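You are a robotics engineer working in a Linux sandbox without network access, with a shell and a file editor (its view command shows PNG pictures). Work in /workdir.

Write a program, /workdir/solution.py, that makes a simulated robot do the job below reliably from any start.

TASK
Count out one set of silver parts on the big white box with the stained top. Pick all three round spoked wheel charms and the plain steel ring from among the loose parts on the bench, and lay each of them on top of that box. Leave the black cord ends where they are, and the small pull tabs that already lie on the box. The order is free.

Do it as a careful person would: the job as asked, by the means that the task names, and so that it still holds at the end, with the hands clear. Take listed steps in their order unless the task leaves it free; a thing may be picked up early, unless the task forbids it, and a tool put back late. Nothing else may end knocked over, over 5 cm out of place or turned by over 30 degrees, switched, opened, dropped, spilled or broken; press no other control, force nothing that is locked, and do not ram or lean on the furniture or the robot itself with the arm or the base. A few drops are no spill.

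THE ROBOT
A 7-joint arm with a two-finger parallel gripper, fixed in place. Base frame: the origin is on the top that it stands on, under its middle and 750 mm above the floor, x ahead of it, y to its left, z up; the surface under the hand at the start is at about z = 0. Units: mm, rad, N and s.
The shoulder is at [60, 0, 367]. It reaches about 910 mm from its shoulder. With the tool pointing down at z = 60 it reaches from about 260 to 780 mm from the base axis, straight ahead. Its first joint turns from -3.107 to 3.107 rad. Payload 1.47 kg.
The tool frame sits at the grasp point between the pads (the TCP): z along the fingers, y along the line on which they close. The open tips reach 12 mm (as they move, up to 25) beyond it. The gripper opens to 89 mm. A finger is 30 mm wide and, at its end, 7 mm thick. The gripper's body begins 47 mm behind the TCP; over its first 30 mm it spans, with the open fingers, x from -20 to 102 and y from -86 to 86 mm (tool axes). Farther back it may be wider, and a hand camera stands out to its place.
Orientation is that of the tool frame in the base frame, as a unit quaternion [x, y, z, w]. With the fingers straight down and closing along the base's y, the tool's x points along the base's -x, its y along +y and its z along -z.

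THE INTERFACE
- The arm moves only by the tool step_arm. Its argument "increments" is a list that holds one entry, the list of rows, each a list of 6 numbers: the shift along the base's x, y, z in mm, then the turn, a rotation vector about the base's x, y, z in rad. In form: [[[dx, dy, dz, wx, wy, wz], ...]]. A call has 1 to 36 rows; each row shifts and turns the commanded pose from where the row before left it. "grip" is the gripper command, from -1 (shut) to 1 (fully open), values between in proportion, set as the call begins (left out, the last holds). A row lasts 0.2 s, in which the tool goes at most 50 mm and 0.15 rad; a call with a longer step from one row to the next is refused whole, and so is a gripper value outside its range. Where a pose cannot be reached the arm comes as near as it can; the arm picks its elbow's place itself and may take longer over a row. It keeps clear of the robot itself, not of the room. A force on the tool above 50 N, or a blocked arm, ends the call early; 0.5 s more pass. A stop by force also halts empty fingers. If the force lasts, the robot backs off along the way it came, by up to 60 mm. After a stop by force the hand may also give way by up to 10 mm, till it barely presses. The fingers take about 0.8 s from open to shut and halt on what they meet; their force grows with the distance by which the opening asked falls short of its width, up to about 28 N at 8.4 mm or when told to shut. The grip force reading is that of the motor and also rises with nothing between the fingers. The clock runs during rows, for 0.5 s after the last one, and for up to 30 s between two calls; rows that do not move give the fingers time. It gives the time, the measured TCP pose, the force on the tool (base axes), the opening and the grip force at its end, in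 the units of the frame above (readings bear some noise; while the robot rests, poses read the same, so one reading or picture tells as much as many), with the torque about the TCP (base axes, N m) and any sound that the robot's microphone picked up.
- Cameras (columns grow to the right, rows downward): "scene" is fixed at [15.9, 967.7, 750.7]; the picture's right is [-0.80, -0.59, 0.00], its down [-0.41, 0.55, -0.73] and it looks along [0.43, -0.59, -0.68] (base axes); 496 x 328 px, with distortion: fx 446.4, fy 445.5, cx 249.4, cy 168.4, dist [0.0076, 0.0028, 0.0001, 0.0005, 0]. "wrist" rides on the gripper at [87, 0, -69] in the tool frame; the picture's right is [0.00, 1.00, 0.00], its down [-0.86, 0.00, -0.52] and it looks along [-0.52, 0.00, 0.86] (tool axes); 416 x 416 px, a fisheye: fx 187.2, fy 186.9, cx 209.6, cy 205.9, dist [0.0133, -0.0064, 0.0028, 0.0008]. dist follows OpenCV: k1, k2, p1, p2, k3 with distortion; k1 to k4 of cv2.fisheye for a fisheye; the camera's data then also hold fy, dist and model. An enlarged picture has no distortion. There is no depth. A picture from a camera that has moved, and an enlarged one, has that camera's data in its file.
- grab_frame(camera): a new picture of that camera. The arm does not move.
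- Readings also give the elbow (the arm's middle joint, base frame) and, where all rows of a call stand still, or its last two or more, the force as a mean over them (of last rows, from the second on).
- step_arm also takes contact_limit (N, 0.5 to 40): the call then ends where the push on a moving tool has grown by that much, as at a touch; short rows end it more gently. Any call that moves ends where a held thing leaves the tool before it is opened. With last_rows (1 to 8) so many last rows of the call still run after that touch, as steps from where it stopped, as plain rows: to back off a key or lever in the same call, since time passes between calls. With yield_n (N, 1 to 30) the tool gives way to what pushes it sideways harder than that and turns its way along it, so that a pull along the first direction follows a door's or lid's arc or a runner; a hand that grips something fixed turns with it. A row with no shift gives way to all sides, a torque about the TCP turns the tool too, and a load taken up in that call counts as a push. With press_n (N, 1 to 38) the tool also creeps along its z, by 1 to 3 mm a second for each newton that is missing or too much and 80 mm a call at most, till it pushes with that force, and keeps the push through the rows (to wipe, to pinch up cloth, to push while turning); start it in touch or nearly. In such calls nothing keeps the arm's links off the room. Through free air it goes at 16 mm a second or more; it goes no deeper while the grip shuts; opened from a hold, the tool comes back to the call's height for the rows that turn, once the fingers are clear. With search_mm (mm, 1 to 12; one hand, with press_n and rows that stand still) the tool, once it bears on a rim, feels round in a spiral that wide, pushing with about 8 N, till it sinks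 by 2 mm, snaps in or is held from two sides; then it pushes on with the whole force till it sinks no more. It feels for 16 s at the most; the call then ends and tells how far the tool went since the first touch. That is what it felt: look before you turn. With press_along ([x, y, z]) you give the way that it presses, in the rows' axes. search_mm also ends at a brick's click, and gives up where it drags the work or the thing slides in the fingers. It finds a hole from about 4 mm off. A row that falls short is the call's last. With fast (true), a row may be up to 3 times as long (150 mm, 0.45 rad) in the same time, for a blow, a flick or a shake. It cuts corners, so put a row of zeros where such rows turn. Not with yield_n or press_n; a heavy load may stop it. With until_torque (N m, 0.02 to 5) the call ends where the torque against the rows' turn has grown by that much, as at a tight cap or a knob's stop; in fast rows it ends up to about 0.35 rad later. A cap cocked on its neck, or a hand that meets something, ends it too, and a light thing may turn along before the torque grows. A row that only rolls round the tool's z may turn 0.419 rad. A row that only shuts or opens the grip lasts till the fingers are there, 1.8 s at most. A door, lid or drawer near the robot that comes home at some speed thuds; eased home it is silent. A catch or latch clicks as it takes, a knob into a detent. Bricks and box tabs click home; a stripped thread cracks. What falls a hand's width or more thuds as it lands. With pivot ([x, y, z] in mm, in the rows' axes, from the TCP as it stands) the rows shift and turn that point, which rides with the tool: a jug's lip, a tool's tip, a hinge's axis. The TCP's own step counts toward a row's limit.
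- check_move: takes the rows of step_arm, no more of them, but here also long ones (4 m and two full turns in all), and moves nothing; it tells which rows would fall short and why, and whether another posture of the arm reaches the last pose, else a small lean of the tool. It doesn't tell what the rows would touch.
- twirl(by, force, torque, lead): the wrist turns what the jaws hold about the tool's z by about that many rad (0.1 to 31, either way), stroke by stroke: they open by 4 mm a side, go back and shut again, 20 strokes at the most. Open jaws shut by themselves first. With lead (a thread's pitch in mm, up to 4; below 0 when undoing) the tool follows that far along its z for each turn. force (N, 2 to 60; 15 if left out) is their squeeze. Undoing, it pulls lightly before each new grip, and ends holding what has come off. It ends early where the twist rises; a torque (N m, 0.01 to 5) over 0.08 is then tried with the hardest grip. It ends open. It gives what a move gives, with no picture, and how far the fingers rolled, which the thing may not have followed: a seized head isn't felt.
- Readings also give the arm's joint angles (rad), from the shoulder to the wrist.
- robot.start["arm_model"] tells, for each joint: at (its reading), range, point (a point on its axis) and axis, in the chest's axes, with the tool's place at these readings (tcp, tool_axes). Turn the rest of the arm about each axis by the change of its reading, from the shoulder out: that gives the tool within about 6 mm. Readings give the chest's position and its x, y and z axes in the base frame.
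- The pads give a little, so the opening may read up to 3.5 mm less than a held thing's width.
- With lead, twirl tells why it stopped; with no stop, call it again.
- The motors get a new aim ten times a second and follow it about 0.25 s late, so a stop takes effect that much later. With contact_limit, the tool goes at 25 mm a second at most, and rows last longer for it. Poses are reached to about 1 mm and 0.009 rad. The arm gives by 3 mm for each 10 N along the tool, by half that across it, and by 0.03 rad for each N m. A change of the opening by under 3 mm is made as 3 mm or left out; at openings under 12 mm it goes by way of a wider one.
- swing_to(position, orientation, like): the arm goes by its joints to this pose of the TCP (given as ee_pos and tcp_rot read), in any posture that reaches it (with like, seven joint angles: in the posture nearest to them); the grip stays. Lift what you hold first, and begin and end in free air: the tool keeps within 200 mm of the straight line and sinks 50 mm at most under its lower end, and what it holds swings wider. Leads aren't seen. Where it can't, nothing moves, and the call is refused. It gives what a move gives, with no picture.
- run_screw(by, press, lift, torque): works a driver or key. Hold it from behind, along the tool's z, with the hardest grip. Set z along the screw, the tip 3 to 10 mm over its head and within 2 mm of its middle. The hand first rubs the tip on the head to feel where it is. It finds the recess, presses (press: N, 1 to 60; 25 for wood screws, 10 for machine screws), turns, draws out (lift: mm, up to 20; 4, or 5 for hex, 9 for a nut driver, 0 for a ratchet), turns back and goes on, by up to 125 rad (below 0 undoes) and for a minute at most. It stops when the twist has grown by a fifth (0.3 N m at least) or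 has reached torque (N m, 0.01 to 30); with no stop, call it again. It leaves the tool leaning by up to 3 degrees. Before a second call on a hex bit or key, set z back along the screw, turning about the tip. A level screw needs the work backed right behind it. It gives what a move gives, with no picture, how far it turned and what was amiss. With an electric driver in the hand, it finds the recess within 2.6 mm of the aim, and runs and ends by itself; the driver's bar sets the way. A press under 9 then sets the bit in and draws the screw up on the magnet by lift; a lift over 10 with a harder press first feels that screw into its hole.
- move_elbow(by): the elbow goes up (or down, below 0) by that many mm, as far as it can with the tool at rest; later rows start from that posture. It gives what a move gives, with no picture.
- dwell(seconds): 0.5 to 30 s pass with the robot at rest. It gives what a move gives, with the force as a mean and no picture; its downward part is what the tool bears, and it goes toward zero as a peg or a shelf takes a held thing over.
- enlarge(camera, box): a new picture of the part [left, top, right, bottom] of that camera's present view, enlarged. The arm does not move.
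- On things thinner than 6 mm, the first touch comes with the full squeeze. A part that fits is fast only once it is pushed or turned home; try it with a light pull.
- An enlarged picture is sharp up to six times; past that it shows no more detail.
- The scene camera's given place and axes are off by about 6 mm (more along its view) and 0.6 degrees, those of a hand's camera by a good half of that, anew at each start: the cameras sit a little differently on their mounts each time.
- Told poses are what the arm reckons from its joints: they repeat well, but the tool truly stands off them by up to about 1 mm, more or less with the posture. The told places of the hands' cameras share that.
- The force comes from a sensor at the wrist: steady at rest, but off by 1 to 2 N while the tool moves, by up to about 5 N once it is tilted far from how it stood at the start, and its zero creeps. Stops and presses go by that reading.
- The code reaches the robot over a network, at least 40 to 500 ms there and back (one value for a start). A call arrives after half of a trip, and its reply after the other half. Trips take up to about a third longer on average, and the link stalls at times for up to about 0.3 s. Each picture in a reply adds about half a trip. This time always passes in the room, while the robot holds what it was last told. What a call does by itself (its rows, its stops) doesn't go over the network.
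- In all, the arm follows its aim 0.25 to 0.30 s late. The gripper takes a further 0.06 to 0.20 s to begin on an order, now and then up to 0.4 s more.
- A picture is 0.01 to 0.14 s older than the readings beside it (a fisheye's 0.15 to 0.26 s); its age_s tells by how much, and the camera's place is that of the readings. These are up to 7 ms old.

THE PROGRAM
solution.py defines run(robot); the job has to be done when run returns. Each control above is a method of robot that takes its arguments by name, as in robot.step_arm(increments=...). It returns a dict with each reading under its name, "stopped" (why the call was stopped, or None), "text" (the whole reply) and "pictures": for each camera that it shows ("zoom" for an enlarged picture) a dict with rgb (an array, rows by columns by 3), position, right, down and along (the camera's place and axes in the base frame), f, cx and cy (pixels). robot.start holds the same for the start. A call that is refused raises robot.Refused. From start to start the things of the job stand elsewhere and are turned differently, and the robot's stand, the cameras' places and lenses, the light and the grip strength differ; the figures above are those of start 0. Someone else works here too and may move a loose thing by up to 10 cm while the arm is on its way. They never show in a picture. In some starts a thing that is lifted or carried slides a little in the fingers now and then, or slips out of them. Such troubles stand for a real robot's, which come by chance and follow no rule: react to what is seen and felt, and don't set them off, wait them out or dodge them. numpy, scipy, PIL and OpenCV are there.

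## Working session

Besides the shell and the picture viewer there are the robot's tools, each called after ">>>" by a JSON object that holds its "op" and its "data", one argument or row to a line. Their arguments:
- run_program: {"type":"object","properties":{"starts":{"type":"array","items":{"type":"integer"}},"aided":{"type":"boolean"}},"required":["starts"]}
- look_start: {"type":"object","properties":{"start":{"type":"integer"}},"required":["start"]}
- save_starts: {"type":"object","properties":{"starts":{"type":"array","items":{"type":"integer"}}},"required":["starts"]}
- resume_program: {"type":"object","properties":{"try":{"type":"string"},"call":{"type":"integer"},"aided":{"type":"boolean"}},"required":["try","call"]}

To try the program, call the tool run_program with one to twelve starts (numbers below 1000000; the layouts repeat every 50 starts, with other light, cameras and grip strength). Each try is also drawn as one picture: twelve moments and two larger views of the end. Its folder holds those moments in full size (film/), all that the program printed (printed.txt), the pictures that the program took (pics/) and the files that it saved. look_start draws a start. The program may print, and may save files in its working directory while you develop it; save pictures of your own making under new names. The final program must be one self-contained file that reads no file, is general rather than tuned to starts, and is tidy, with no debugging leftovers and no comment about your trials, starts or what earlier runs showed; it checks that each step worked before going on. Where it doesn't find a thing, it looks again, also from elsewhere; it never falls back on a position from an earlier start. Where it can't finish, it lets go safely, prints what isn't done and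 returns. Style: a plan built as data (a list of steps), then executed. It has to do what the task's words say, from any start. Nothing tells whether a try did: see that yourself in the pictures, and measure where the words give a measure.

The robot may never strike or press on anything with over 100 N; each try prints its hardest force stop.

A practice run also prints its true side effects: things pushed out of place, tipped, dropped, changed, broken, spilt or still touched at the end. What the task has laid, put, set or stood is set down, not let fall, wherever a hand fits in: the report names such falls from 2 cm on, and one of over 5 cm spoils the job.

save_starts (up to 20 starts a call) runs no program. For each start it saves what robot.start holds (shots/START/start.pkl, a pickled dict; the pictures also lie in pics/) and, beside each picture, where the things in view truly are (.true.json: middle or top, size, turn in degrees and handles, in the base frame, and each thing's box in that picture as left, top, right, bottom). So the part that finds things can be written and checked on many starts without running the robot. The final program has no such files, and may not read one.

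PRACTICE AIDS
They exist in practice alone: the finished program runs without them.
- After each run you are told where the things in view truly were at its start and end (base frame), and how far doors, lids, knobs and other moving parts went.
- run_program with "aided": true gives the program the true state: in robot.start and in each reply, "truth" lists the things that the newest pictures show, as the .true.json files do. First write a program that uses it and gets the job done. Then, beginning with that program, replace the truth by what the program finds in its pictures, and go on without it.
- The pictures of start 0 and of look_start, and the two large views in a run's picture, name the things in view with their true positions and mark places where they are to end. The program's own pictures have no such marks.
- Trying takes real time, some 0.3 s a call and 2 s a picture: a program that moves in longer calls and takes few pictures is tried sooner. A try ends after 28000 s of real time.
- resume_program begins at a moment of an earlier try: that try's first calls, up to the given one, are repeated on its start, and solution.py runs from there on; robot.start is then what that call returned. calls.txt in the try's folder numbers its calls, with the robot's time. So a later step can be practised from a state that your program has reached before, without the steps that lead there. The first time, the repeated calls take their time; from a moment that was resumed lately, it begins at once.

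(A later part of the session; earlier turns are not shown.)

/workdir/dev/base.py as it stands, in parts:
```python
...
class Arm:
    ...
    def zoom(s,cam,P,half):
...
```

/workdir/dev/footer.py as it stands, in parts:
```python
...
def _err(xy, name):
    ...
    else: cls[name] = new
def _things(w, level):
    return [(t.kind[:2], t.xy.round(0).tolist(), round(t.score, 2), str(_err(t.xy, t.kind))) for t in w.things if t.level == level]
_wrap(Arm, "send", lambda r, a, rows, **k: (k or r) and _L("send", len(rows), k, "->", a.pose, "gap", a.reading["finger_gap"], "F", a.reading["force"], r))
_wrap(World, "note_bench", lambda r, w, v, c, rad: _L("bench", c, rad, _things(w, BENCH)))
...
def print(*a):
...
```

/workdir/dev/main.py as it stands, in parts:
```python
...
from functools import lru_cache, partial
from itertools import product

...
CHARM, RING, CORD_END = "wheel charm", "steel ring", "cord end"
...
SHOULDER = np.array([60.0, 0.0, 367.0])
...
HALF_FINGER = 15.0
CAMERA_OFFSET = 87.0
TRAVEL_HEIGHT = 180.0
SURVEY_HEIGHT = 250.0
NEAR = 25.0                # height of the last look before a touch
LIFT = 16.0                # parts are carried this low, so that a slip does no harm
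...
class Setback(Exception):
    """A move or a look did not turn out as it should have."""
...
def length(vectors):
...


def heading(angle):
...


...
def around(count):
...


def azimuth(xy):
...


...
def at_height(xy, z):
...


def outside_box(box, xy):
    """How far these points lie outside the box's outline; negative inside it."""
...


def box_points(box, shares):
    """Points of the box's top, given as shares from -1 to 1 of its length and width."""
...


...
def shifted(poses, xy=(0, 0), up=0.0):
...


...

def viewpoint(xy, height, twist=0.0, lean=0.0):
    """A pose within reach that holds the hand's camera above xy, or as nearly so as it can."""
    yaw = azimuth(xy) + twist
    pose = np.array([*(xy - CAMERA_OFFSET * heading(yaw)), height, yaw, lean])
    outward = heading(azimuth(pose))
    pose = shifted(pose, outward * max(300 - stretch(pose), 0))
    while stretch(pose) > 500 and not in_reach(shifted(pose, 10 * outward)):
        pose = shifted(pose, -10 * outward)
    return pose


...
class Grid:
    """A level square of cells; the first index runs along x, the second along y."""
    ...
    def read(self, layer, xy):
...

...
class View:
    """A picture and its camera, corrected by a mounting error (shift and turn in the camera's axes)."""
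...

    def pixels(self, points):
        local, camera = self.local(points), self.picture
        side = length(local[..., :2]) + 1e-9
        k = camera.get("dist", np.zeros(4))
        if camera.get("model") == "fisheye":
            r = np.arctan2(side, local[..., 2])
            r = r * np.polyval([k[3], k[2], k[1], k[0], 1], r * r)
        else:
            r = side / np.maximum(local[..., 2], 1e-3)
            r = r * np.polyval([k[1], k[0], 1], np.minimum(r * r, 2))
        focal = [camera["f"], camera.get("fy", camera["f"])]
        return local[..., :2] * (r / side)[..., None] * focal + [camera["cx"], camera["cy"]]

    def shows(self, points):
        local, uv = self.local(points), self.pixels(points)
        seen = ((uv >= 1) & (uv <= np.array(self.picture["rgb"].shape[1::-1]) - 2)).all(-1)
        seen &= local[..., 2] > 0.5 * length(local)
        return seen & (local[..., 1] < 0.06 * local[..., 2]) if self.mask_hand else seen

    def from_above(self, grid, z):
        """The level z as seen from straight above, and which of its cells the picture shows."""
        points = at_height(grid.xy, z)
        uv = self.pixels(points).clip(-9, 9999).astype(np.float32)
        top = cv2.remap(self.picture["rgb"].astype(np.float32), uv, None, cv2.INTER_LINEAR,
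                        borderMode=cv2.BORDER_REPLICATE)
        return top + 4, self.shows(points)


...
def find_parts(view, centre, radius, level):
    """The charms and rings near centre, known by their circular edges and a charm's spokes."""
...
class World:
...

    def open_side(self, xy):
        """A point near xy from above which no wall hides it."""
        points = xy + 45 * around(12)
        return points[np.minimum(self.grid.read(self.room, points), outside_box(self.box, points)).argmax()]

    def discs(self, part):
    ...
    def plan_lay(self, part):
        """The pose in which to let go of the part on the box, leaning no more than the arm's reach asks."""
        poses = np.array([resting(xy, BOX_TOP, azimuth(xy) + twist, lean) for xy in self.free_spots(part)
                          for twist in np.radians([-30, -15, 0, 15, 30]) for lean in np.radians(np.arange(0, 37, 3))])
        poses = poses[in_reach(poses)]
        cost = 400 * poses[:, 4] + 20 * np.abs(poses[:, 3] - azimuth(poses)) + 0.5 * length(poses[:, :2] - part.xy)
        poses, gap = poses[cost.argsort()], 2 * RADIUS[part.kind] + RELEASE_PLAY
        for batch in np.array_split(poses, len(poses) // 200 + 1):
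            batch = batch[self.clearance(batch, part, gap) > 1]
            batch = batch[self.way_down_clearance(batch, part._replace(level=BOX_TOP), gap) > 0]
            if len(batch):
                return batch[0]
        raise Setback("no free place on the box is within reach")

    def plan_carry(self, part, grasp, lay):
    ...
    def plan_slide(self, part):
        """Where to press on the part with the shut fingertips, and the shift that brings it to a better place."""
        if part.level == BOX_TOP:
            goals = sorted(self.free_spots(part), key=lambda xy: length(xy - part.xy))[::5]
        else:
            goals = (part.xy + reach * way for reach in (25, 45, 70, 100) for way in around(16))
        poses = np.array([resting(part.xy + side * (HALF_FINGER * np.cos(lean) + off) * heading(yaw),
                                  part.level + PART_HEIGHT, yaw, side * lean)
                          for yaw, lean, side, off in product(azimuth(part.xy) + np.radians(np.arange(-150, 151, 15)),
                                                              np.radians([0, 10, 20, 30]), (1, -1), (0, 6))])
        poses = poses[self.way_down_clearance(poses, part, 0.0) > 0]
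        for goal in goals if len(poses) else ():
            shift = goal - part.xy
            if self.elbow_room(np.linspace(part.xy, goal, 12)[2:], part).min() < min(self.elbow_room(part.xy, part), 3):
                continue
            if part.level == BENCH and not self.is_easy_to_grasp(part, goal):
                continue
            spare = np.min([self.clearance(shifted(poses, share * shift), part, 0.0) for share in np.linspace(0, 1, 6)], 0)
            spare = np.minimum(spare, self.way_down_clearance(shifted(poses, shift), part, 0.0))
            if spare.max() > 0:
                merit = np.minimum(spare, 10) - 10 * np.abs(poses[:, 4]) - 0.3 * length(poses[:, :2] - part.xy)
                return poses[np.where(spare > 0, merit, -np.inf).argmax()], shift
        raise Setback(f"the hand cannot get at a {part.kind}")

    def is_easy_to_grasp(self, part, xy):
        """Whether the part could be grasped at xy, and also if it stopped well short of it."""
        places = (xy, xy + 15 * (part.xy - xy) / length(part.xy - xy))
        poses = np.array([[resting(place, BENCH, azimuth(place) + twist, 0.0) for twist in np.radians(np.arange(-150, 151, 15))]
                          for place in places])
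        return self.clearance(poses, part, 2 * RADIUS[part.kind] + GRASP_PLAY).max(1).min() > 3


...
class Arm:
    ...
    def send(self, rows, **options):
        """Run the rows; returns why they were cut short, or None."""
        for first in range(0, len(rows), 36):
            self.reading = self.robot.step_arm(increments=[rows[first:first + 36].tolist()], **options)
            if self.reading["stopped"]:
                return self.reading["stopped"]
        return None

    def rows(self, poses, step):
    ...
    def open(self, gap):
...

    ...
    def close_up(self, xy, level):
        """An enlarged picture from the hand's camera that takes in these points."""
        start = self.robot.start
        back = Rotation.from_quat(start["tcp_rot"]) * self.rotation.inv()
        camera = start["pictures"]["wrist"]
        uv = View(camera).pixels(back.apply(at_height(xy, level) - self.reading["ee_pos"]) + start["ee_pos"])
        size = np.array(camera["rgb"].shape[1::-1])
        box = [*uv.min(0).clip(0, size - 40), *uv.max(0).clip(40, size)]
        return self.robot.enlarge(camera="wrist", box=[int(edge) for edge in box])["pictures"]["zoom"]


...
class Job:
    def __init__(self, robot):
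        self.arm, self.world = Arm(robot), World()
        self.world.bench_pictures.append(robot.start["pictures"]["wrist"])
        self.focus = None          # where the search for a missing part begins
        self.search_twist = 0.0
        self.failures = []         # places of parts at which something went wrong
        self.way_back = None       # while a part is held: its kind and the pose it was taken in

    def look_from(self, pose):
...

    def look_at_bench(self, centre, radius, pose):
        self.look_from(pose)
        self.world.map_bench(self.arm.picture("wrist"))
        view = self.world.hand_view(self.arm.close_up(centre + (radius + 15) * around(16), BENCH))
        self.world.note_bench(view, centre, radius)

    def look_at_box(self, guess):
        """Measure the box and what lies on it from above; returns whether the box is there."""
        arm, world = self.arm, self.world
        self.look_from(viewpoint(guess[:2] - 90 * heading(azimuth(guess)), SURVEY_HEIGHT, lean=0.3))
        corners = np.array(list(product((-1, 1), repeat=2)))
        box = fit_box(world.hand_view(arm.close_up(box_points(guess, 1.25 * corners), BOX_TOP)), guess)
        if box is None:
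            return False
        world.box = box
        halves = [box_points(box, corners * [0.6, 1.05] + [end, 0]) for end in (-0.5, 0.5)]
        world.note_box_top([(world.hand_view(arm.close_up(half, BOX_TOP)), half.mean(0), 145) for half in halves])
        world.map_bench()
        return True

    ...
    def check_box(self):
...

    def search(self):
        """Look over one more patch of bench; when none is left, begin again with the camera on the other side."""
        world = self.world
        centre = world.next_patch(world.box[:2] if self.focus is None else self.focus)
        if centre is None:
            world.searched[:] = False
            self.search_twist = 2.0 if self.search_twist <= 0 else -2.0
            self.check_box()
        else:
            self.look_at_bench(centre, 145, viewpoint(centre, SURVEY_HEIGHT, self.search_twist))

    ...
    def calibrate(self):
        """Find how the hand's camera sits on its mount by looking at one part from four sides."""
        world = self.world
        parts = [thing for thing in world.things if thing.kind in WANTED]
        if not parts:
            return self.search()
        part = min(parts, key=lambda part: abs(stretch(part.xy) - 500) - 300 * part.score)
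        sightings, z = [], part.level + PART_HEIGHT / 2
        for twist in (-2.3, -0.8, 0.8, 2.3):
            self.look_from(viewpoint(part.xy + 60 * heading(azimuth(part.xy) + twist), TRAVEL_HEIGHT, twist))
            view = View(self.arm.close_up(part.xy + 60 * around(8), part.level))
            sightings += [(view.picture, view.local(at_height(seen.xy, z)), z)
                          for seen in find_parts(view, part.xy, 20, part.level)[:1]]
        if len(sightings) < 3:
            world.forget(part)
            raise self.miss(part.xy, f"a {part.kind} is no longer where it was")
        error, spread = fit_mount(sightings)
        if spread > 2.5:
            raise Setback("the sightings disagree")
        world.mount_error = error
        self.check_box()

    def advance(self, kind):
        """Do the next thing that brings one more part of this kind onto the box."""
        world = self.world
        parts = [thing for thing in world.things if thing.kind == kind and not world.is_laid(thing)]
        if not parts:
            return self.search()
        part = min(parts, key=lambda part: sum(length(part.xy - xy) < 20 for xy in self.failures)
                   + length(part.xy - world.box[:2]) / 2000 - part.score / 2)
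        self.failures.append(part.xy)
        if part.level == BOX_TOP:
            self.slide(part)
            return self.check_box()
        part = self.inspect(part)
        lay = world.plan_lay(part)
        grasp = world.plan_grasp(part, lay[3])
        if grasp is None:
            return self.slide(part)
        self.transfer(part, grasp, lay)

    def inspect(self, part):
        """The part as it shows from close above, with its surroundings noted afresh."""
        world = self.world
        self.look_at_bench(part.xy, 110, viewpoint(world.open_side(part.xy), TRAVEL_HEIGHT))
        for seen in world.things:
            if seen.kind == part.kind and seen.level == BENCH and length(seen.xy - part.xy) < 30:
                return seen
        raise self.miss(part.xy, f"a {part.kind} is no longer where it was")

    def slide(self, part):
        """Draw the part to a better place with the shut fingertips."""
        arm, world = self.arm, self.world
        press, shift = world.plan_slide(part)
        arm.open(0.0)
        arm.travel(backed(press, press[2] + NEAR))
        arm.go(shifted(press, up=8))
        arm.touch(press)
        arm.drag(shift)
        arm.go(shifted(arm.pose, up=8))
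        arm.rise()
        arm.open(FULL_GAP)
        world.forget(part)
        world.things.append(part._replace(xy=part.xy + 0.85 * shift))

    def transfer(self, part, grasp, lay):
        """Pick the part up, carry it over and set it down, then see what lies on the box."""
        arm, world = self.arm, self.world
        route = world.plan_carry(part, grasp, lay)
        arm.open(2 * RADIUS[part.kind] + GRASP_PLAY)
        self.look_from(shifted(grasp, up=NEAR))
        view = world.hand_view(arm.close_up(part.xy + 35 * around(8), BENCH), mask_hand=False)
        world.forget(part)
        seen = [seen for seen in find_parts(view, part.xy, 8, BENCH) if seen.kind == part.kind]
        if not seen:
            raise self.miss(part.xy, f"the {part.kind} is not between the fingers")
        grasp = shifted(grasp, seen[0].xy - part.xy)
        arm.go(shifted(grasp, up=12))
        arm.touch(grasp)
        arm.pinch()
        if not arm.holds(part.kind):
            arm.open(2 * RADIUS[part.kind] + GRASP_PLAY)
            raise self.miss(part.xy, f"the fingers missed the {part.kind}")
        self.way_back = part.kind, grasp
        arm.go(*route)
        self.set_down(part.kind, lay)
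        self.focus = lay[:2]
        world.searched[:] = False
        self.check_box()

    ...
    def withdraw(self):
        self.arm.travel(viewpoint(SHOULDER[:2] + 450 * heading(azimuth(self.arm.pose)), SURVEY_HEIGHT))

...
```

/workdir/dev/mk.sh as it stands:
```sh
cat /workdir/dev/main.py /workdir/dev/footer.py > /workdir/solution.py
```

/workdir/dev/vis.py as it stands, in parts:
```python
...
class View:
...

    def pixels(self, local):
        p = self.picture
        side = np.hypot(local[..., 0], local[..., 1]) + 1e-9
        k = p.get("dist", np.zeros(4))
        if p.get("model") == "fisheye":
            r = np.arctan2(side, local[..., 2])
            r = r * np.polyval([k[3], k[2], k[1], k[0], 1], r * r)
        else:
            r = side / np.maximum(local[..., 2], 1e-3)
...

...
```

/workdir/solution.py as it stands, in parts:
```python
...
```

```bash
cd /workdir/dev; python3 - <<'E'
s=open('main.py').read()
def rep(a,b,n=1):
    global s
    assert s.count(a)>=1,a
    s=s.replace(a,b)
rep('''CAMERA_OFFSET = 87.0
''','''CAMERA_OFFSET = 87.0       # from the fingers' axis
''')
rep('''def viewpoint(xy, height, twist=0.0, lean=0.0):
    """A pose within reach that holds the hand's camera above xy, or as nearly so as it can."""
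    yaw = azimuth(xy) + twist
    pose = np.array([*(xy - CAMERA_OFFSET * heading(yaw)), height, yaw, lean])
''','''def viewpoint(xy, height, twist=0.0, lean=0.0):
    """The pose within reach that comes nearest to holding the fingertips above xy."""
    pose = np.array([*xy, height, azimuth(xy) + twist, lean])
''')
rep('''    def pixels(self, points):
        local, camera = self.local(points), self.picture
''','''    def pixels(self, local):
        camera = self.picture
''')
rep('''        local, uv = self.local(points), self.pixels(points)
''','''        local = self.local(points)
        uv = self.pixels(local)
''')
rep("uv = self.pixels(points).clip","uv = self.pixels(self.local(points)).clip")
rep('''        camera = start["pictures"]["wrist"]
        uv = View(camera).pixels(back.apply(at_height(xy, level) - self.reading["ee_pos"]) + start["ee_pos"])
        size = np.array(camera["rgb"].shape[1::-1])
        box = [*uv.min(0).clip(0, size - 40), *uv.max(0).clip(40, size)]
        return self.robot.enlarge(camera="wrist", box=[int(edge) for edge in box])["pictures"]["zoom"]
''','''        camera = View(start["pictures"]["wrist"])
        local = camera.local(back.apply(at_height(xy, level) - self.reading["ee_pos"]) + start["ee_pos"])
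        flat = local[:, :2] / np.maximum(local[:, 2:], 1)
        low, high = flat.min(0).clip(-1.6, 1.2), flat.max(0).clip(-1.2, 1.6)
        window = at_height(np.array(list(product(*zip(low, high)))), 1.0)
        inner = np.sort(camera.pixels(window), axis=0)[1:3]
        return self.robot.enlarge(camera="wrist", box=inner.round().astype(int).ravel().tolist())["pictures"]["zoom"]
''')
rep('''    def open_side(self, xy):
        """A point near xy from above which no wall hides it."""
        points = xy + 45 * around(12)
        return points[np.minimum(self.grid.read(self.room, points), outside_box(self.box, points)).argmax()]
''','''    def viewing_twist(self, xy, liked):
        """The twist of the hand, near the liked one, at which its camera does not look at xy across a wall."""
        twists = np.linspace(-2.6, 2.6, 15)
        cameras = xy + CAMERA_OFFSET * heading(azimuth(xy) + twists)
        room = np.minimum(self.grid.read(self.room, cameras), outside_box(self.box, cameras))
        return twists[(np.minimum(room, 40) - 8 * np.abs(twists - liked)).argmax()]
''')
rep('''    def look_at_bench(self, centre, radius, pose):
        self.look_from(pose)
''','''    def look_at_bench(self, centre, radius, height):
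        self.look_from(viewpoint(centre, height, self.world.viewing_twist(centre, self.search_twist)))
''')
rep("self.look_at_bench(centre, 145, viewpoint(centre, SURVEY_HEIGHT, self.search_twist))","self.look_at_bench(centre, 145, SURVEY_HEIGHT)")
rep("self.look_at_bench(part.xy, 110, viewpoint(world.open_side(part.xy), TRAVEL_HEIGHT))","self.look_at_bench(part.xy, 105, TRAVEL_HEIGHT)")
rep('''        self.look_from(viewpoint(guess[:2] - 90 * heading(azimuth(guess)), SURVEY_HEIGHT, lean=0.3))
''','''        side = next(self.box_sides)
        self.look_from(viewpoint(guess[:2] - 150 * heading(azimuth(guess) + side), BOX_VIEW_HEIGHT, side, lean=0.3))
''')
rep("box_points(guess, 1.25 * corners)","box_points(guess, 1.15 * corners)")
rep('''        self.search_twist = 0.0
''','''        self.search_twist = 0.0
        self.box_sides = cycle([0.0, -0.3, 0.3])
''')
rep("from itertools import product","from itertools import cycle, product")
rep('''SURVEY_HEIGHT = 250.0
''','''SURVEY_HEIGHT = 260.0
BOX_VIEW_HEIGHT = 300.0
''')
rep("self.look_from(viewpoint(part.xy + 60 * heading(azimuth(part.xy) + twist), TRAVEL_HEIGHT, twist))","self.look_from(viewpoint(part.xy, TRAVEL_HEIGHT, twist))")
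rep("grasp = shifted(grasp, seen[0].xy - part.xy)","grasp = shifted(grasp, (seen[0].xy - part.xy) / 2)")
rep('''        lay = world.plan_lay(part)
        grasp =''','''        lay = world.plan_lay(part)
        if lay is None:
            self.check_box()
            raise Setback("no free place on the box was seen within reach")
        grasp =''')
rep('''        raise Setback("no free place on the box is within reach")
''','''        return None
''')
rep('''leaning no more than the arm's reach asks."""''','''leaning no more than the reach asks, or None."""''')
rep("np.radians(np.arange(0, 37, 3))","np.radians(np.arange(0, 40, 3))")
rep("for reach in (25, 45, 70, 100)","for reach in (35, 55, 80, 105)")
rep('''                                                              np.radians([0, 10, 20, 30]), (1, -1), (0, 6))])
''','''                                                              np.radians([0, 10, 20, 30]), (1, -1), (-12, 0, 6))
                          if off >= 0 or lean == 0])
''')
rep("places = (xy, xy + 15 * (part.xy - xy) / length(part.xy - xy))","places = (xy, part.xy + 0.6 * (xy - part.xy))")
rep("part.xy + 0.85 * shift","part.xy + 0.8 * shift")
rep("viewpoint(SHOULDER[:2] + 450 * heading(azimuth(self.arm.pose)), SURVEY_HEIGHT)","viewpoint(SHOULDER[:2] + 380 * heading(azimuth(self.arm.pose)), SURVEY_HEIGHT)")
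open('main.py','w').write(s)
f=open('footer.py').read()
f=f.replace('''def _things(w, level):
    return [(t.kind[:2], t.xy.round(0).tolist(), round(t.score, 2), str(_err(t.xy, t.kind))) for t in w.things if t.level == level]''','''def _things(w, level):
    return " ".join(f"{t.kind[:2]}({t.xy[0]:.0f},{t.xy[1]:.0f})" + (f"s{t.score:.2f}e{_err(t.xy, t.kind)}" if t.kind != CORD_END else "") for t in w.things if t.level == level)''')
f=f.replace('''a.reading["force"], r))''','''a.reading["force"], (r or "")[:60]))''').replace('''(k or r) and _L''','''(r or "contact_limit" in k or k.get("press_n") and len(rows) > 3) and _L''')
open('footer.py','w').write(f)
E
sh mk.sh; cd ..; python3 -c "import solution"
```

```text
(no output)
```

>>> {"op": "run_program", "data": {
  "starts": [4,8,11,15],
  "aided": true
}}

```text
start 4: the program ran to its end; ended at 419 s after 215 calls; force stops 0; side effects: none; picture: runs/012_start4/film.png
truly, at the start (base frame, mm): wheel charm middle [447.0, 404.0, 2.0], turned -164.0 degrees; white counting box top top [671.0, 651.0, 90.0], turned -93.0 degrees; wheel charm middle [346.0, 455.0, 2.0], turned 33.0 degrees; wheel charm middle [421.0, 269.0, 2.0], turned -126.0 degrees; steel ring middle [332.0, 357.0, 2.0], turned 35.0 degrees; cord end middle [380.0, 530.0, 5.0], turned -90.0 degrees
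truly, at the end (base frame, mm): wheel charm middle [652.0, 592.0, 92.0], turned 64.0 degrees; white counting box top top [671.0, 651.0, 90.0], turned -93.0 degrees; wheel charm middle [585.0, 634.0, 92.0], turned 15.0 degrees; wheel charm middle [606.0, 583.0, 92.0], turned -138.0 degrees; steel ring middle [576.0, 562.0, 92.0], turned -54.0 degrees; cord end middle [270.0, 400.0, 5.0], turned -50.0 degrees; cord end middle [380.0, 530.0, 5.0], turned -90.0 degrees; long zip puller middle [560.0, 342.0, 17.0], turned 2.0 degrees; zip pull tab middle [556.0, 382.0, 11.0], turned -161.0 degrees; zip pull tab middle [574.0, 365.0, 16.0], turned -25.0 degrees; zip pull tab middle [582.0, 317.0, 15.0], turned -137.0 degrees; zip pull tab middle [585.0, 266.0, 14.0], turned 9.0 degrees; teardrop zip puller middle [581.0, 374.0, 14.0], turned -148.0 degrees; cord end middle [567.0, 400.0, 9.0], turned 15.0 degrees; zip pull tab middle [593.0, 331.0, 16.0], turned 10.0 degrees; cord end middle [589.0, 315.0, 9.0], turned -49.0 degrees
[57] lay steel ring 1 of 1 on the box: stopped in row 5: the held thing left the tool; the commanded pose is now the measured one
[107] lay wheel charm 1 of 3 on the box: stopped in row 13: the held thing left the tool; the commanded pose is now the measured one
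[125] lay wheel charm 1 of 3 on the box: the hand did not get there
[127] lay wheel charm 1 of 3 on the box: the hand did not get there
[215] steel ring: 1 of 1 on the box
[215] wheel charm: 3 of 3 on the box
calls 215 clock 418.7 slides 0

start 8: the program ran to its end; ended at 301 s after 192 calls; force stops 0; side effects: none; picture: runs/012_start8/film.png
truly, at the start (base frame, mm): wheel charm middle [300.0, 273.0, 2.0], turned 97.0 degrees; white counting box top top [723.0, 340.0, 90.0], turned -138.0 degrees; wheel charm middle [477.0, 482.0, 2.0], turned -166.0 degrees; wheel charm middle [342.0, 471.0, 2.0], turned -167.0 degrees; steel ring middle [254.0, 289.0, 2.0], turned 27.0 degrees; zip pull tab middle [617.0, 276.0, 91.0], turned -65.0 degrees; cord end middle [452.0, 246.0, 9.0], turned 32.0 degrees; zip pull tab middle [505.0, 260.0, 14.0], turned 97.0 degrees; zip pull tab middle [451.0, 230.0, 11.0], turned 153.0 degrees; zip pull tab middle [488.0, 222.0, 16.0], turned 125.0 degrees; zip pull tab middle [452.0, 206.0, 16.0], turned -70.0 degrees; cord end middle [434.0, 221.0, 9.0], turned 27.0 degrees; long zip puller middle [425.0, 199.0, 17.0], turned -43.0 degrees; teardrop zip puller middle [463.0, 207.0, 14.0], turned 167.0 degrees; zip pull tab middle [414.0, 199.0, 14.0], turned 19.0 degrees; zip pull tab middle [523.0, 238.0, 14.0], turned -169.0 degrees
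truly, at the end (base frame, mm): wheel charm middle [677.0, 406.0, 92.0], turned 105.0 degrees; white counting box top top [723.0, 340.0, 90.0], turned -138.0 degrees; wheel charm middle [603.0, 341.0, 92.0], turned -166.0 degrees; wheel charm middle [692.0, 331.0, 92.0], turned -167.0 degrees; steel ring middle [646.0, 388.0, 92.0], turned -76.0 degrees; long zip puller middle [425.0, 199.0, 17.0], turned -43.0 degrees; zip pull tab middle [414.0, 199.0, 14.0], turned 19.0 degrees; zip pull tab middle [423.0, 166.0, 15.0], turned 178.0 degrees; zip pull tab middle [441.0, 168.0, 16.0], turned -35.0 degrees; cord end middle [397.0, 186.0, 9.0], turned -34.0 degrees; cord end middle [384.0, 179.0, 9.0], turned -16.0 degrees; zip pull tab middle [452.0, 206.0, 16.0], turned -70.0 degrees; cord end middle [385.0, 166.0, 9.0], turned 7.0 degrees; cord end middle [415.0, 175.0, 9.0], turned -134.0 degrees; zip pull tab middle [389.0, 128.0, 14.0], turned -36.0 degrees; cord end middle [393.0, 154.0, 9.0], turned -9.0 degrees
[57] lay steel ring 1 of 1 on the box: stopped in row 14: the held thing left the tool; the commanded pose is now the measured one
[155] lay wheel charm 3 of 3 on the box: stopped in row 11: the held thing left the tool; the commanded pose is now the measured one
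[192] steel ring: 1 of 1 on the box
[192] wheel charm: 3 of 3 on the box
calls 192 clock 301.1 slides 0

start 11: the program ran to its end; ended at 635 s after 422 calls; force stops 0; side effects: steel ring was dropped, not set down; steel ring was let fall 10 cm into its place; picture: runs/012_start11/film.png
truly, at the start (base frame, mm): wheel charm middle [361.0, 264.0, 2.0], turned 151.0 degrees; white counting box top top [671.0, 652.0, 90.0], turned -93.0 degrees; wheel charm middle [343.0, 330.0, 2.0], turned 127.0 degrees; wheel charm middle [441.0, 501.0, 2.0], turned -30.0 degrees; steel ring middle [314.0, 424.0, 2.0], turned 158.0 degrees; small glue bottle middle [590.0, 113.0, 9.0], turned -109.0 degrees; zip pull tab middle [609.0, 276.0, 16.0], turned -115.0 degrees; long zip puller middle [560.0, 342.0, 17.0], turned 2.0 degrees; blue tissue pack middle [714.0, 120.0, 23.0]; zip pull tab middle [593.0, 331.0, 16.0], turned 10.0 degrees; zip pull tab middle [643.0, 283.0, 15.0], turned 39.0 degrees; teardrop zip puller middle [611.0, 314.0, 12.0], turned 80.0 degrees; zip pull tab middle [630.0, 312.0, 10.0], turned -1.0 degrees; zip pull tab middle [574.0, 365.0, 16.0], turned -25.0 degrees; long zip puller middle [604.0, 348.0, 18.0], turned 25.0 degrees
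truly, at the end (base frame, mm): wheel charm middle [590.0, 637.0, 92.0], turned 136.0 degrees; white counting box top top [671.0, 652.0, 90.0], turned -93.0 degrees; wheel charm middle [629.0, 584.0, 92.0], turned 124.0 degrees; wheel charm middle [590.0, 571.0, 92.0], turned -87.0 degrees; steel ring middle [534.0, 567.0, 2.0], turned 145.0 degrees; cord end middle [270.0, 400.0, 5.0], turned -50.0 degrees; long zip puller middle [560.0, 342.0, 17.0], turned 2.0 degrees; cord end middle [380.0, 530.0, 5.0], turned -90.0 degrees; zip pull tab middle [574.0, 365.0, 16.0], turned -25.0 degrees; zip pull tab middle [582.0, 317.0, 15.0], turned -137.0 degrees; zip pull tab middle [585.0, 266.0, 14.0], turned 9.0 degrees; teardrop zip puller middle [581.0, 374.0, 14.0], turned -148.0 degrees; zip pull tab middle [593.0, 331.0, 16.0], turned 10.0 degrees; cord end middle [567.0, 400.0, 9.0], turned 15.0 degrees; cord end middle [589.0, 315.0, 9.0], turned -49.0 degrees; zip pull tab middle [583.0, 360.0, 10.0], turned 29.0 degrees
 lay steel ring 1 of 1 on the box: the hand cannot get at a steel ring
[173] lay steel ring 1 of 1 on the box: the hand cannot get at a steel ring
[179] lay steel ring 1 of 1 on the box: the hand cannot get at a steel ring
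[185] lay steel ring 1 of 1 on the box: the hand cannot get at a steel ring
[191] lay steel ring 1 of 1 on the box: the hand cannot get at a steel ring
[197] lay steel ring 1 of 1 on the box: the hand cannot get at a steel ring
[203] lay steel ring 1 of 1 on the box: the hand cannot get at a steel ring
[205] Not done: lay steel ring 1 of 1 on the box
[281] count 1 steel ring on the box: the hand cannot get at a steel ring
[287] count 1 steel ring on the box: the hand cannot get at a steel ring
[293] count 1 steel ring on the box: the hand cannot get at a steel ring
[299] count 1 steel ring on the box: the hand cannot get at a steel ring
[305] count 1 steel ring on the box: the hand cannot get at a steel ring
[311] count 1 steel ring on the box: the hand cannot get at a steel ring
[317] count 1 steel ring on the box: the hand cannot get at a steel ring
[323] count 1 steel ring on the box: the hand cannot get at a steel ring
[329] count 1 steel ring on the box: the hand cannot get at a steel ring
[335] count 1 steel ring on the box: the hand cannot get at a steel ring
[341] count 1 steel ring on the box: the hand cannot get at a steel ring
[347] count 1 steel ring on the box: the hand cannot get at a steel ring
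[353] count 1 steel ring on the box: the hand cannot get at a steel ring
[359] count 1 steel ring on the box: the hand cannot get at a steel ring
[365] count 1 steel ring on the box: the hand cannot get at a steel ring
[371] count 1 steel ring on the box: the hand cannot get at a steel ring
[377] count 1 steel ring on the box: the hand cannot get at a steel ring
[383] count 1 steel ring on the box: the hand cannot get at a steel ring
[389] count 1 steel ring on the box: the hand cannot get at a steel ring
[395] count 1 steel ring on the box: the hand cannot get at a steel ring
[401] count 1 steel ring on the box: the hand cannot get at a steel ring
[407] count 1 steel ring on the box: the hand cannot get at a steel ring
[413] count 1 steel ring on the box: the hand cannot get at a steel ring
[419] count 1 steel ring on the box: the hand cannot get at a steel ring
[421] Not done: count 1 steel ring on the box
[422] steel ring: 0 of 1 on the box - the job is not done
[422] wheel charm: 3 of 3 on the box
calls 422 clock 634.5 slides 0

start 15: the program ran to its end; ended at 281 s after 153 calls; force stops 0; side effects: none; picture: runs/012_start15/film.png
truly, at the start (base frame, mm): wheel charm middle [240.0, 300.0, 2.0], turned 134.0 degrees; white counting box top top [723.0, 340.0, 90.0], turned -138.0 degrees; wheel charm middle [351.0, 367.0, 2.0], turned -87.0 degrees; wheel charm middle [287.0, 327.0, 2.0], turned -176.0 degrees; steel ring middle [554.0, 535.0, 2.0], turned -29.0 degrees; cord end middle [262.0, 446.0, 5.0], turned -95.0 degrees
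truly, at the end (base frame, mm): wheel charm middle [624.0, 358.0, 92.0], turned 134.0 degrees; white counting box top top [723.0, 340.0, 90.0], turned -138.0 degrees; wheel charm middle [590.0, 328.0, 92.0], turned -87.0 degrees; wheel charm middle [662.0, 377.0, 92.0], turned 170.0 degrees; steel ring middle [636.0, 313.0, 92.0], turned -23.0 degrees; open parts carton middle [526.0, 135.0, 72.0], turned -135.0 degrees; zip pull tab middle [414.0, 118.0, 16.0], turned -160.0 degrees; zip pull tab middle [423.0, 166.0, 15.0], turned 178.0 degrees; zip pull tab middle [441.0, 168.0, 16.0], turned -35.0 degrees; zip pull tab middle [426.0, 118.0, 15.0], turned 119.0 degrees; zip pull tab middle [389.0, 128.0, 14.0], turned -36.0 degrees; long zip puller middle [425.0, 199.0, 17.0], turned -43.0 degrees; long zip puller middle [461.0, 173.0, 18.0], turned -20.0 degrees; zip pull tab middle [441.0, 155.0, 13.0], turned -17.0 degrees; teardrop zip puller middle [442.0, 144.0, 12.0], turned 35.0 degrees; zip pull tab middle [414.0, 199.0, 14.0], turned 19.0 degrees
[153] steel ring: 1 of 1 on the box
[153] wheel charm: 3 of 3 on the box
calls 153 clock 280.7 slides 1
```

```bash
cd /workdir; sed -n 14,42p runs/012_start11/log.txt | cut -c1-220; echo; grep -E "HEARD|left the|PRINT|route|bench" runs/012_start4/log.txt | sed -n 4,26p | cut -c1-220;  echo; grep -E -A4 "send.*left the" runs/012_start8/log.txt | cut -c1-220
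```

```text
[51 t=83.4] bench [314.41 423.03] 105 wh(345,329)s0.70e[-1.9  0.7] co(272,399) st(316,424)s0.78e[-2.  -0.1] wh(360,263)s0.82e[0.6 1.1] wh(440,499)s0.81e[1.1 1.5] co(382,526)
[51 t=83.4] lay [582.82 556.56  93.12   1.34   0.21]
[51 t=83.4] grasp steel ring [315.98 424.08   0.     1.34   0.  ]
[51 t=83.4] route [[316.0, 424.1, 16.0, 1.3, 0.0], [329.4, 430.3, 16.0, 1.3, 0.0], [472.8, 556.6, 19.1, 1.3, 0.2], [472.8, 556.6, 109.1, 1.3, 0.2], [582.8, 556.6, 109.1, 1.3, 0.2]]
[56 t=93.0] near [('st', [0.4, 0.5], 0.61, '[-2.4 -0.6]')]
[58 t=95.8] send 7 {'contact_limit': 3} -> [315.41 423.87   0.5    1.34   0.  ] gap 37.6 F [-0.2, -0.1, 1.0] stopped in row 6: the force on the tool changed by as much a
[60 t=99.2] send 5 {'press_n': 4, 'grip': -1} -> [316.41 424.67   1.5    1.34   0.  ] gap 22.5 F [-0.3, 0.3, 4.7] 
[61 t=102.7] HEARD ['heard: thud']
[61 t=102.7] send 13 {} -> [573.43 556.14 106.72   1.34   0.21] gap 0.0 F [-0.1, 0.5, -0.5] stopped in row 13: the held thing left the tool; the command
[61 t=102.7] PRINT lay steel ring 1 of 1 on the box: stopped in row 13: the held thing left the tool; the commanded pose is now the measured one
[69 t=109.2] box [671.89 652.14   1.52] [0.89 0.14]  tabs 482
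[73 t=116.2] bench [456. 572.] 145 wh(442,500)s0.70e[-1.   0.5] co(381,530) st(535,568)s0.73e[-0.7 -1.1] wh(345,329)s0.70e[-1.9  0.7] co(272,399) wh(360,263)s0.82e[0.6 1.1]
[77 t=122.4] bench [534.66 568.07] 105 st(535,568)s0.74e[-1.4 -0.9] wh(442,500)s0.70e[-1.   0.5] co(381,530) wh(345,329)s0.70e[-1.9  0.7] co(272,399) wh(360,263)s0.82e[0.6 1.1]
[77 t=122.4] lay [582.14 556.38  93.12   1.34   0.21]
[77 t=122.4] grasp steel ring None
[77 t=122.4] PRINT lay steel ring 1 of 1 on the box: the hand cannot get at a steel ring
[83 t=131.2] bench [535.35 567.9 ] 105 st(535,568)s0.71e[-1.3 -0.9] wh(442,500)s0.70e[-1.   0.5] co(381,530) wh(345,329)s0.70e[-1.9  0.7] co(272,399) wh(360,263)s0.82e[0.6 1.1]
[83 t=131.2] lay [582.14 556.38  93.12   1.34   0.21]
[83 t=131.2] grasp steel ring None
[83 t=131.2] PRINT lay steel ring 1 of 1 on the box: the hand cannot get at a steel ring
[89 t=139.7] bench [535.27 567.88] 105 co(550,488) st(535,568)s0.70e[-1.1 -0.7] wh(442,500)s0.70e[-1.   0.5] co(381,530) wh(345,329)s0.70e[-1.9  0.7] co(272,399) wh(360,263)s0.82e[0.6 1.1]
[89 t=139.7] lay [582.14 556.38  93.12   1.34   0.21]
[89 t=139.7] grasp steel ring None
[89 t=139.7] PRINT lay steel ring 1 of 1 on the box: the hand cannot get at a steel ring
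[95 t=148.3] bench [535.09 567.71] 105 co(551,488) st(535,568)s0.73e[-1.  -0.9] wh(442,500)s0.70e[-1.   0.5] co(381,530) wh(345,329)s0.70e[-1.9  0.7] co(272,399) wh(360,263)s0.82e[0.6 1.1]
[95 t=148.3] lay [582.14 556.38  93.12   1.34   0.21]
[95 t=148.3] grasp steel ring None
[95 t=148.3] PRINT lay steel ring 1 of 1 on the box: the hand cannot get at a steel ring
[101 t=156.6] bench [535.04 567.91] 105 st(535,568)s0.74e[-1.1 -0.8] wh(442,500)s0.70e[-1.   0.5] co(381,530) wh(345,329)s0.70e[-1.9  0.7] co(272,399) wh(360,263)s0.82e[0.6 1.1]

[22 t=38.6] bench [224. 424.] 145 wh(349,455)s0.80e[-3.  -0.1] co(273,401) st(335,360)s0.57e[-2.7 -3. ] wh(450,404)s0.77e[-2.9  0.2] co(385,529)
[26 t=45.9] bench [448. 236.] 145 wh(425,270)s0.86e[-3.8 -1.1] wh(349,455)s0.80e[-3.  -0.1] co(273,401) st(335,360)s0.57e[-2.7 -3. ] wh(450,404)s0.77e[-2.9  0.2] co(385,529)
[47 t=89.9] bench [334.7  360.01] 105 wh(346,455)s0.86e[-0.   0.1] co(271,401) st(332,359)s0.75e[ 0.4 -2.4] wh(425,270)s0.86e[-3.8 -1.1] wh(450,404)s0.77e[-2.9  0.2] co(385,529)
[47 t=89.9] route [[331.6, 359.4, 16.0, 1.3, 0.0], [466.6, 556.7, 19.1, 1.3, 0.2], [466.6, 556.7, 109.1, 1.3, 0.2], [576.6, 556.7, 109.1, 1.3, 0.2]]
[57 t=111.2] send 13 {} -> [415.48 481.89  16.2    1.35   0.13] gap 0.0 F [-0.1, 0.1, -0.1] stopped in row 5: the held thing left the tool; the commande
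[57 t=111.2] PRINT lay steel ring 1 of 1 on the box: stopped in row 5: the held thing left the tool; the commanded pose is now the measured one
[69 t=129.7] bench [416. 480.] 145 wh(345,456)s0.80e[ 0.8 -1.4] wh(445,405)s0.69e[ 1.7 -1.2] co(380,531) st(405,426)s0.71e[ 0.3 -2.5] co(271,401) wh(425,270)s0.86e[-3.8 -1.1]
[73 t=136.5] bench [404.73 425.52] 105 wh(346,456)s0.85e[-0.2 -1.2] wh(446,405)s0.75e[ 1.  -1.2] st(405,425)s0.78e[-0.1 -2.4] co(380,531) co(271,401) wh(425,270)s0.86e[-3.8 -1.1]
[73 t=136.5] route [[405.1, 425.4, 16.0, 2.4, 0.0], [471.8, 593.9, 19.1, 1.1, 0.2], [471.8, 593.9, 109.1, 1.1, 0.2], [578.0, 565.4, 109.1, 1.1, 0.2]]
[97 t=184.7] bench [346.2  456.24] 105 wh(345,456)s0.84e[ 0.7 -1.4] co(271,403) co(380,530) wh(446,405)s0.75e[ 1.  -1.2] wh(425,270)s0.86e[-3.8 -1.1]
[97 t=184.7] route [[345.3, 456.4, 16.0, 1.3, 0.0], [364.0, 452.5, 16.0, 1.3, 0.0], [457.7, 568.6, 22.1, 1.3, 0.4], [457.7, 568.6, 112.1, 1.3, 0.4], [622.7, 568.6, 112.1, 1.3, 0.4]]
[107 t=207.8] send 13 {} -> [600.74 568.09 110.25   1.31   0.42] gap 0.0 F [-0.1, -0.1, 0.2] stopped in row 13: the held thing left the tool; the command
[107 t=207.8] PRINT lay wheel charm 1 of 3 on the box: stopped in row 13: the held thing left the tool; the commanded pose is now the measured one
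[119 t=226.2] bench [446.01 405.18] 105 wh(446,405)s0.77e[ 0.6 -1.5] co(538,384) co(271,403) co(380,530) wh(425,270)s0.86e[-3.8 -1.1]
[119 t=226.2] route [[446.4, 405.5, 16.0, 2.9, 0.0], [407.2, 375.2, 16.0, 2.9, 0.0], [477.5, 619.9, 21.4, 0.8, 0.4], [477.5, 619.9, 111.4, 0.8, 0.4], [607.9, 584.9, 111.4, 0.8, 0.4]]
[125 t=241.9] PRINT lay wheel charm 1 of 3 on the box: the hand did not get there
[127 t=245.2] PRINT lay wheel charm 1 of 3 on the box: the hand did not get there
[134 t=255.1] bench [424.81 270.06] 105 wh(420,270)s0.83e[ 0.9 -1.4] co(538,384) co(271,403) co(380,530)
[134 t=255.1] route [[420.1, 270.4, 16.0, 1.1, 0.0], [394.0, 427.7, 16.0, 1.1, 0.0], [472.9, 584.9, 21.4, 0.8, 0.4], [472.9, 584.9, 111.4, 0.8, 0.4], [607.9, 584.9, 111.4, 0.8, 0.4]]
[158 t=300.9] bench [452. 596.] 145 wh(431,591)s0.84e[ 0.7 -0.6] co(380,532) co(538,384) co(271,403)
[162 t=308.7] bench [431.32 590.58] 105 wh(431,591)s0.84e[ 0.9 -1. ] co(380,533) co(538,384) co(271,403)
[162 t=308.7] route [[431.1, 591.0, 16.0, 0.9, 0.0], [480.4, 663.4, 22.8, 0.9, 0.5], [480.4, 663.4, 112.8, 0.9, 0.5], [586.6, 634.9, 112.8, 0.9, 0.5]]
[186 t=355.1] bench [452. 620.] 145 co(380,532) co(538,384) co(271,403)

[57 t=92.6] send 15 {} -> [548.61 389.17 104.4    0.57  -0.  ] gap 0.0 F [-0.2, 0.0, 0.3] stopped in row 14: the held thing left the tool; the command
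[57 t=92.6] PRINT lay steel ring 1 of 1 on the box: stopped in row 14: the held thing left the tool; the commanded pose is now the measured one
[65 t=99.8] box [722.88 340.68   0.73] [-0.12  0.68]  tabs 357
[69 t=107.2] bench [508. 436.] 145 wh(476,482)s0.85e[ 0.7 -0.2] co(430,460) co(521,310) st(570,477)s0.77e[ 1.1 -0.1] wh(299,272)s0.78e[1.3 0.6] wh(339,470)s0.76e[2.9 0.6] co(258,446) co(395,195)
[73 t=112.5] bench [569.92 477.06] 105 wh(475,482)s0.75e[2.  0.2] st(569,477)s0.76e[ 2.  -0.4] co(430,460) co(521,310) wh(299,272)s0.78e[1.3 0.6] wh(339,470)s0.76e[2.9 0.6] co(258,446) co(395,195)
--
[155 t=247.2] send 15 {} -> [474.27 410.82 101.5    0.49  -0.01] gap 0.0 F [-0.1, -0.1, -0.5] stopped in row 11: the held thing left the tool; the command
[155 t=247.2] PRINT lay wheel charm 3 of 3 on the box: stopped in row 11: the held thing left the tool; the commanded pose is now the measured one
[163 t=254.4] box [723.25 340.55   0.73] [0.25 0.55] wh(692,331)s0.85e[-0.2 -0.5] wh(602,342)s0.85e[ 1.2 -0.9] st(646,389)s0.79e[ 0.5 -0.7] tabs 407
[167 t=261.8] bench [464. 424.] 145 wh(478,425)s0.79e[0.8 0.1] co(431,460) co(260,446) co(395,195)
[171 t=267.0] bench [478.17 424.94] 105 wh(478,425)s0.80e[1.4 0.2] co(430,460) co(260,446) co(395,195)
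```

```bash
cd /workdir; grep -E "^\[(11[0-9]|12[0-9]|13[0-4]|15[0-9]) " runs/012_start4/log.txt | cut -c1-200; sed -n 118,130p runs/012_start4/calls.txt; grep -h "box \[" runs/012_start{4,8,15}/log.txt | cut -c1-170 | awk 'NR%2==0'
```

```text
[115 t=216.6] box [666.96 651.57   1.51] [-4.04  0.57] st(575,565)s0.74e[ 0.7 -2.8] tabs 445
[119 t=226.2] bench [446.01 405.18] 105 wh(446,405)s0.77e[ 0.6 -1.5] co(538,384) co(271,403) co(380,530) wh(425,270)s0.86e[-3.8 -1.1]
[119 t=226.2] lay [607.92 584.95  95.38   0.82   0.37]
[119 t=226.2] grasp wheel charm [446.44 405.46   0.     2.91   0.  ]
[119 t=226.2] route [[446.4, 405.5, 16.0, 2.9, 0.0], [407.2, 375.2, 16.0, 2.9, 0.0], [477.5, 619.9, 21.4, 0.8, 0.4], [477.5, 619.9, 111.4, 0.8, 0.4], [607.9, 584.9, 111.4, 0.8, 0.4]]
[124 t=240.1] near [('wh', [-1.0, -0.1], 0.74, '[ 1.5 -1.4]')]
[125 t=241.9] PRINT lay wheel charm 1 of 3 on the box: the hand did not get there
[127 t=245.2] PRINT lay wheel charm 1 of 3 on the box: the hand did not get there
[134 t=255.1] bench [424.81 270.06] 105 wh(420,270)s0.83e[ 0.9 -1.4] co(538,384) co(271,403) co(380,530)
[134 t=255.1] lay [607.92 584.95  95.38   0.82   0.37]
[134 t=255.1] grasp wheel charm [420.06 270.39   0.     1.08   0.  ]
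[134 t=255.1] route [[420.1, 270.4, 16.0, 1.1, 0.0], [394.0, 427.7, 16.0, 1.1, 0.0], [472.9, 584.9, 21.4, 0.8, 0.4], [472.9, 584.9, 111.4, 0.8, 0.4], [607.9, 584.9, 111.4, 0.8, 0.4]]
[154 t=290.4] box [667.53 650.9    1.52] [-3.47 -0.1 ] wh(605,584)s0.85e[ 0.6 -1.4] st(576,564)s0.79e[ 0.1 -2.3] tabs 539
[158 t=300.9] bench [452. 596.] 145 wh(431,591)s0.84e[ 0.7 -0.6] co(380,532) co(538,384) co(271,403)
118 226.7 s grab_frame
119 228.9 s enlarge
120 232.3 s step_arm
121 236.4 s step_arm
122 238.7 s step_arm
123 240.1 s dwell
124 240.5 s enlarge
125 241.9 s step_arm
126 243.3 s dwell
127 245.2 s step_arm
128 246.6 s dwell
129 247.7 s step_arm
130 249.4 s step_arm
[43 t=80.6] box [667.24 651.61   1.51] [-3.76  0.61]  tabs 470
[93 t=175.3] box [667.35 651.26   1.51] [-3.65  0.26] st(576,565)s0.78e[ 0.3 -2.7] st(614,604)s0.58e[-38.1 -42. ] tabs 390
[154 t=290.4] box [667.53 650.9    1.52] [-3.47 -0.1 ] wh(605,584)s0.85e[ 0.6 -1.4] st(576,564)s0.79e[ 0.1 -2.3] tabs 539
[214 t=409.7] box [666.89 651.64   1.51] [-4.11  0.64] wh(584,635)s0.85e[ 1.2 -1.1] wh(605,585)s0.83e[ 1.2 -1.7] wh(651,593)s0.82e[ 0.9 -1. ] st(575,565)s0.76e[ 1.  -2.7]
[43 t=65.5] box [722.77 340.08   0.73] [-0.23  0.08]  tabs 663
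[93 t=145.4] box [722.9  340.71   0.73] [-0.1   0.71] st(645,389)s0.80e[ 0.7 -0.7] tabs 412
[141 t=221.2] box [722.64 340.61   0.73] [-0.36  0.61] wh(601,342)s0.84e[ 1.7 -1. ] wh(692,332)s0.84e[ 0.4 -0.6] st(645,389)s0.78e[ 1.  -0.6] tabs 361
[191 t=294.7] box [723.01 340.38   0.73] [0.01 0.38] wh(692,331)s0.85e[-0.1 -0.2] wh(677,407)s0.84e[-0.  -1.3] wh(602,342)s0.83e[ 1.3 -0.5] st(646,389)s0.79e[ 0.4 -0.7] t
[43 t=77.5] box [726.74 341.53   0.73] [3.74 1.53] st(661,336)s0.43e[-106.5  199.1] tabs 426
[91 t=164.3] box [726.69 342.32   0.73] [3.69 2.32] wh(625,360)s0.85e[-1.3 -2.1] wh(591,329)s0.83e[-1.4 -0.8] tabs 391
[152 t=273.3] box [726.36 342.36   0.73] [3.36 2.36] wh(591,329)s0.85e[-1.  -1.2] wh(625,360)s0.85e[-1.1 -2.4] wh(663,380)s0.83e[-1.4 -2.6] st(637,314)s0.85e[-1.3 -1.4] t
```

View /workdir/runs/012_start4/film.png

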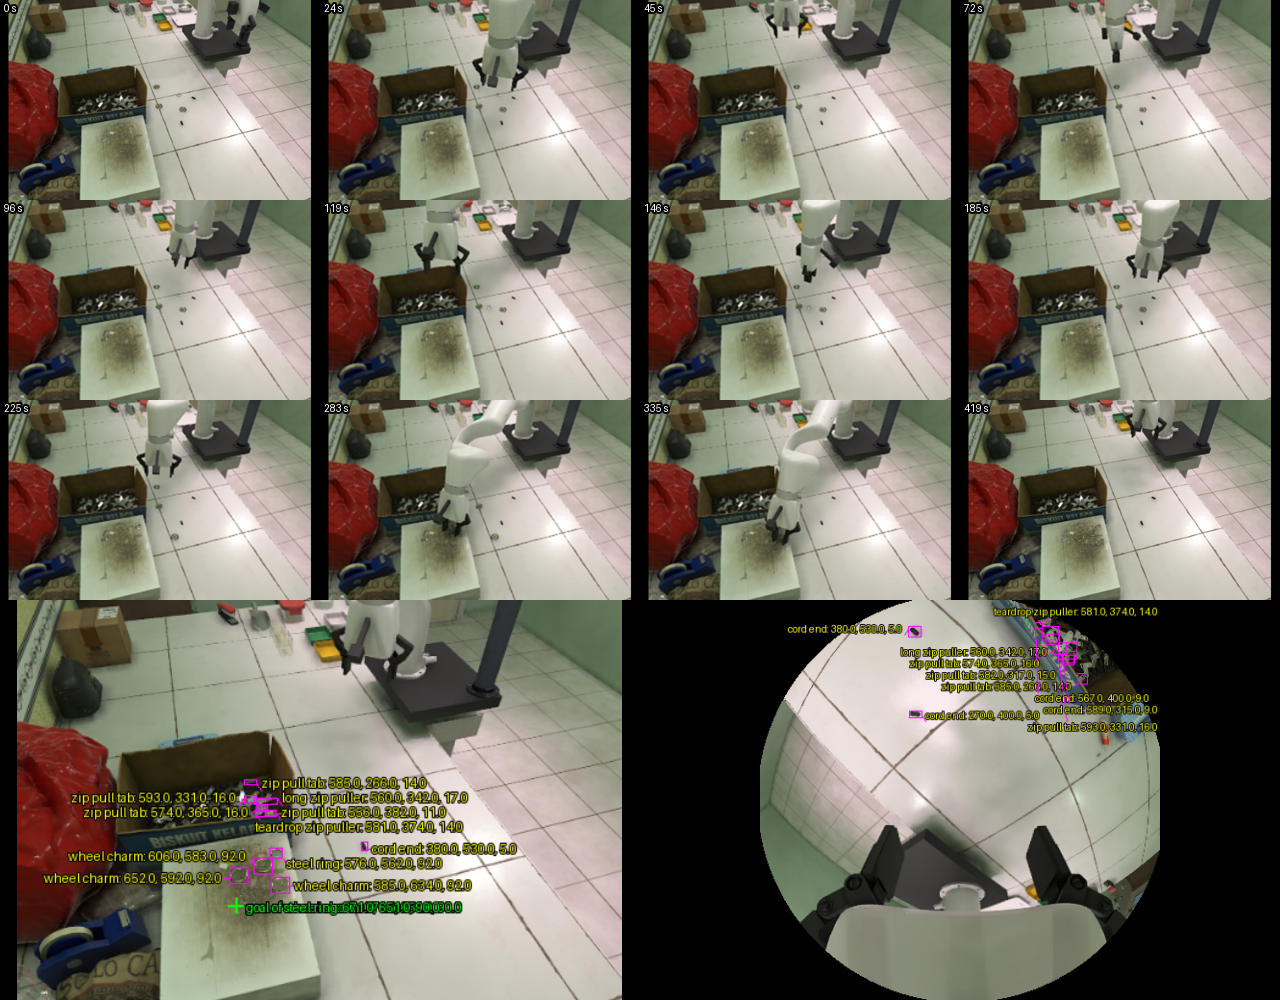

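```bash
cd /workdir; cat > solution.py <<'E'
import numpy as np
def run(robot):
    print(robot.start['text'][:600])
    rows=[[-0.5,0,-13,0,0,0]]
    print(robot.check_move(increments=[rows])['text'][:400])
    r=robot.step_arm(increments=[rows]); print(r['text'][:500])
E
cd dev; cat > t13.py <<'E'
from main import *; from ds import *
ims=[]
for run,xy in (('012_start4',(614,604)),('012_start15',(661,336))):
    for f in sorted(glob.glob(f'../runs/{run}/pics/*zoom.png')):
        v=View(pic(f),mask_hand=True)
        if v.place[2]<390: continue
        r=find_parts(v,np.array(xy,float),10,90)
        if r and r[0].kind==RING and r[0].score<0.65:
            print(f,r); top,_=v.from_above(Grid(xy,50,0.3),92); ims.append(np.clip(top[...,::-1],0,255).astype(np.uint8))
cv2.imwrite('m1.png',np.hstack(ims))
E
python3 t13.py
```

```text
../runs/012_start4/pics/005_zoom.png [Thing(kind='steel ring', xy=array([621.7667869 , 599.43113224]), level=90, score=0.4746549725532532)]
../runs/012_start4/pics/007_zoom.png [Thing(kind='steel ring', xy=array([621.79861487, 599.41747132]), level=90, score=0.4365987777709961)]
../runs/012_start4/pics/115_zoom.png [Thing(kind='steel ring', xy=array([618.07903013, 602.16320596]), level=90, score=0.5021735429763794)]
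../runs/012_start4/pics/116_zoom.png [Thing(kind='steel ring', xy=array([618.05394916, 602.21847763]), level=90, score=0.579072117805481)]
../runs/012_start15/pics/052_zoom.png [Thing(kind='steel ring', xy=array([662.70072369, 333.33071917]), level=90, score=0.5236481428146362)]
../runs/012_start15/pics/053_zoom.png [Thing(kind='steel ring', xy=array([662.54712427, 333.20598953]), level=90, score=0.43191254138946533)]
```

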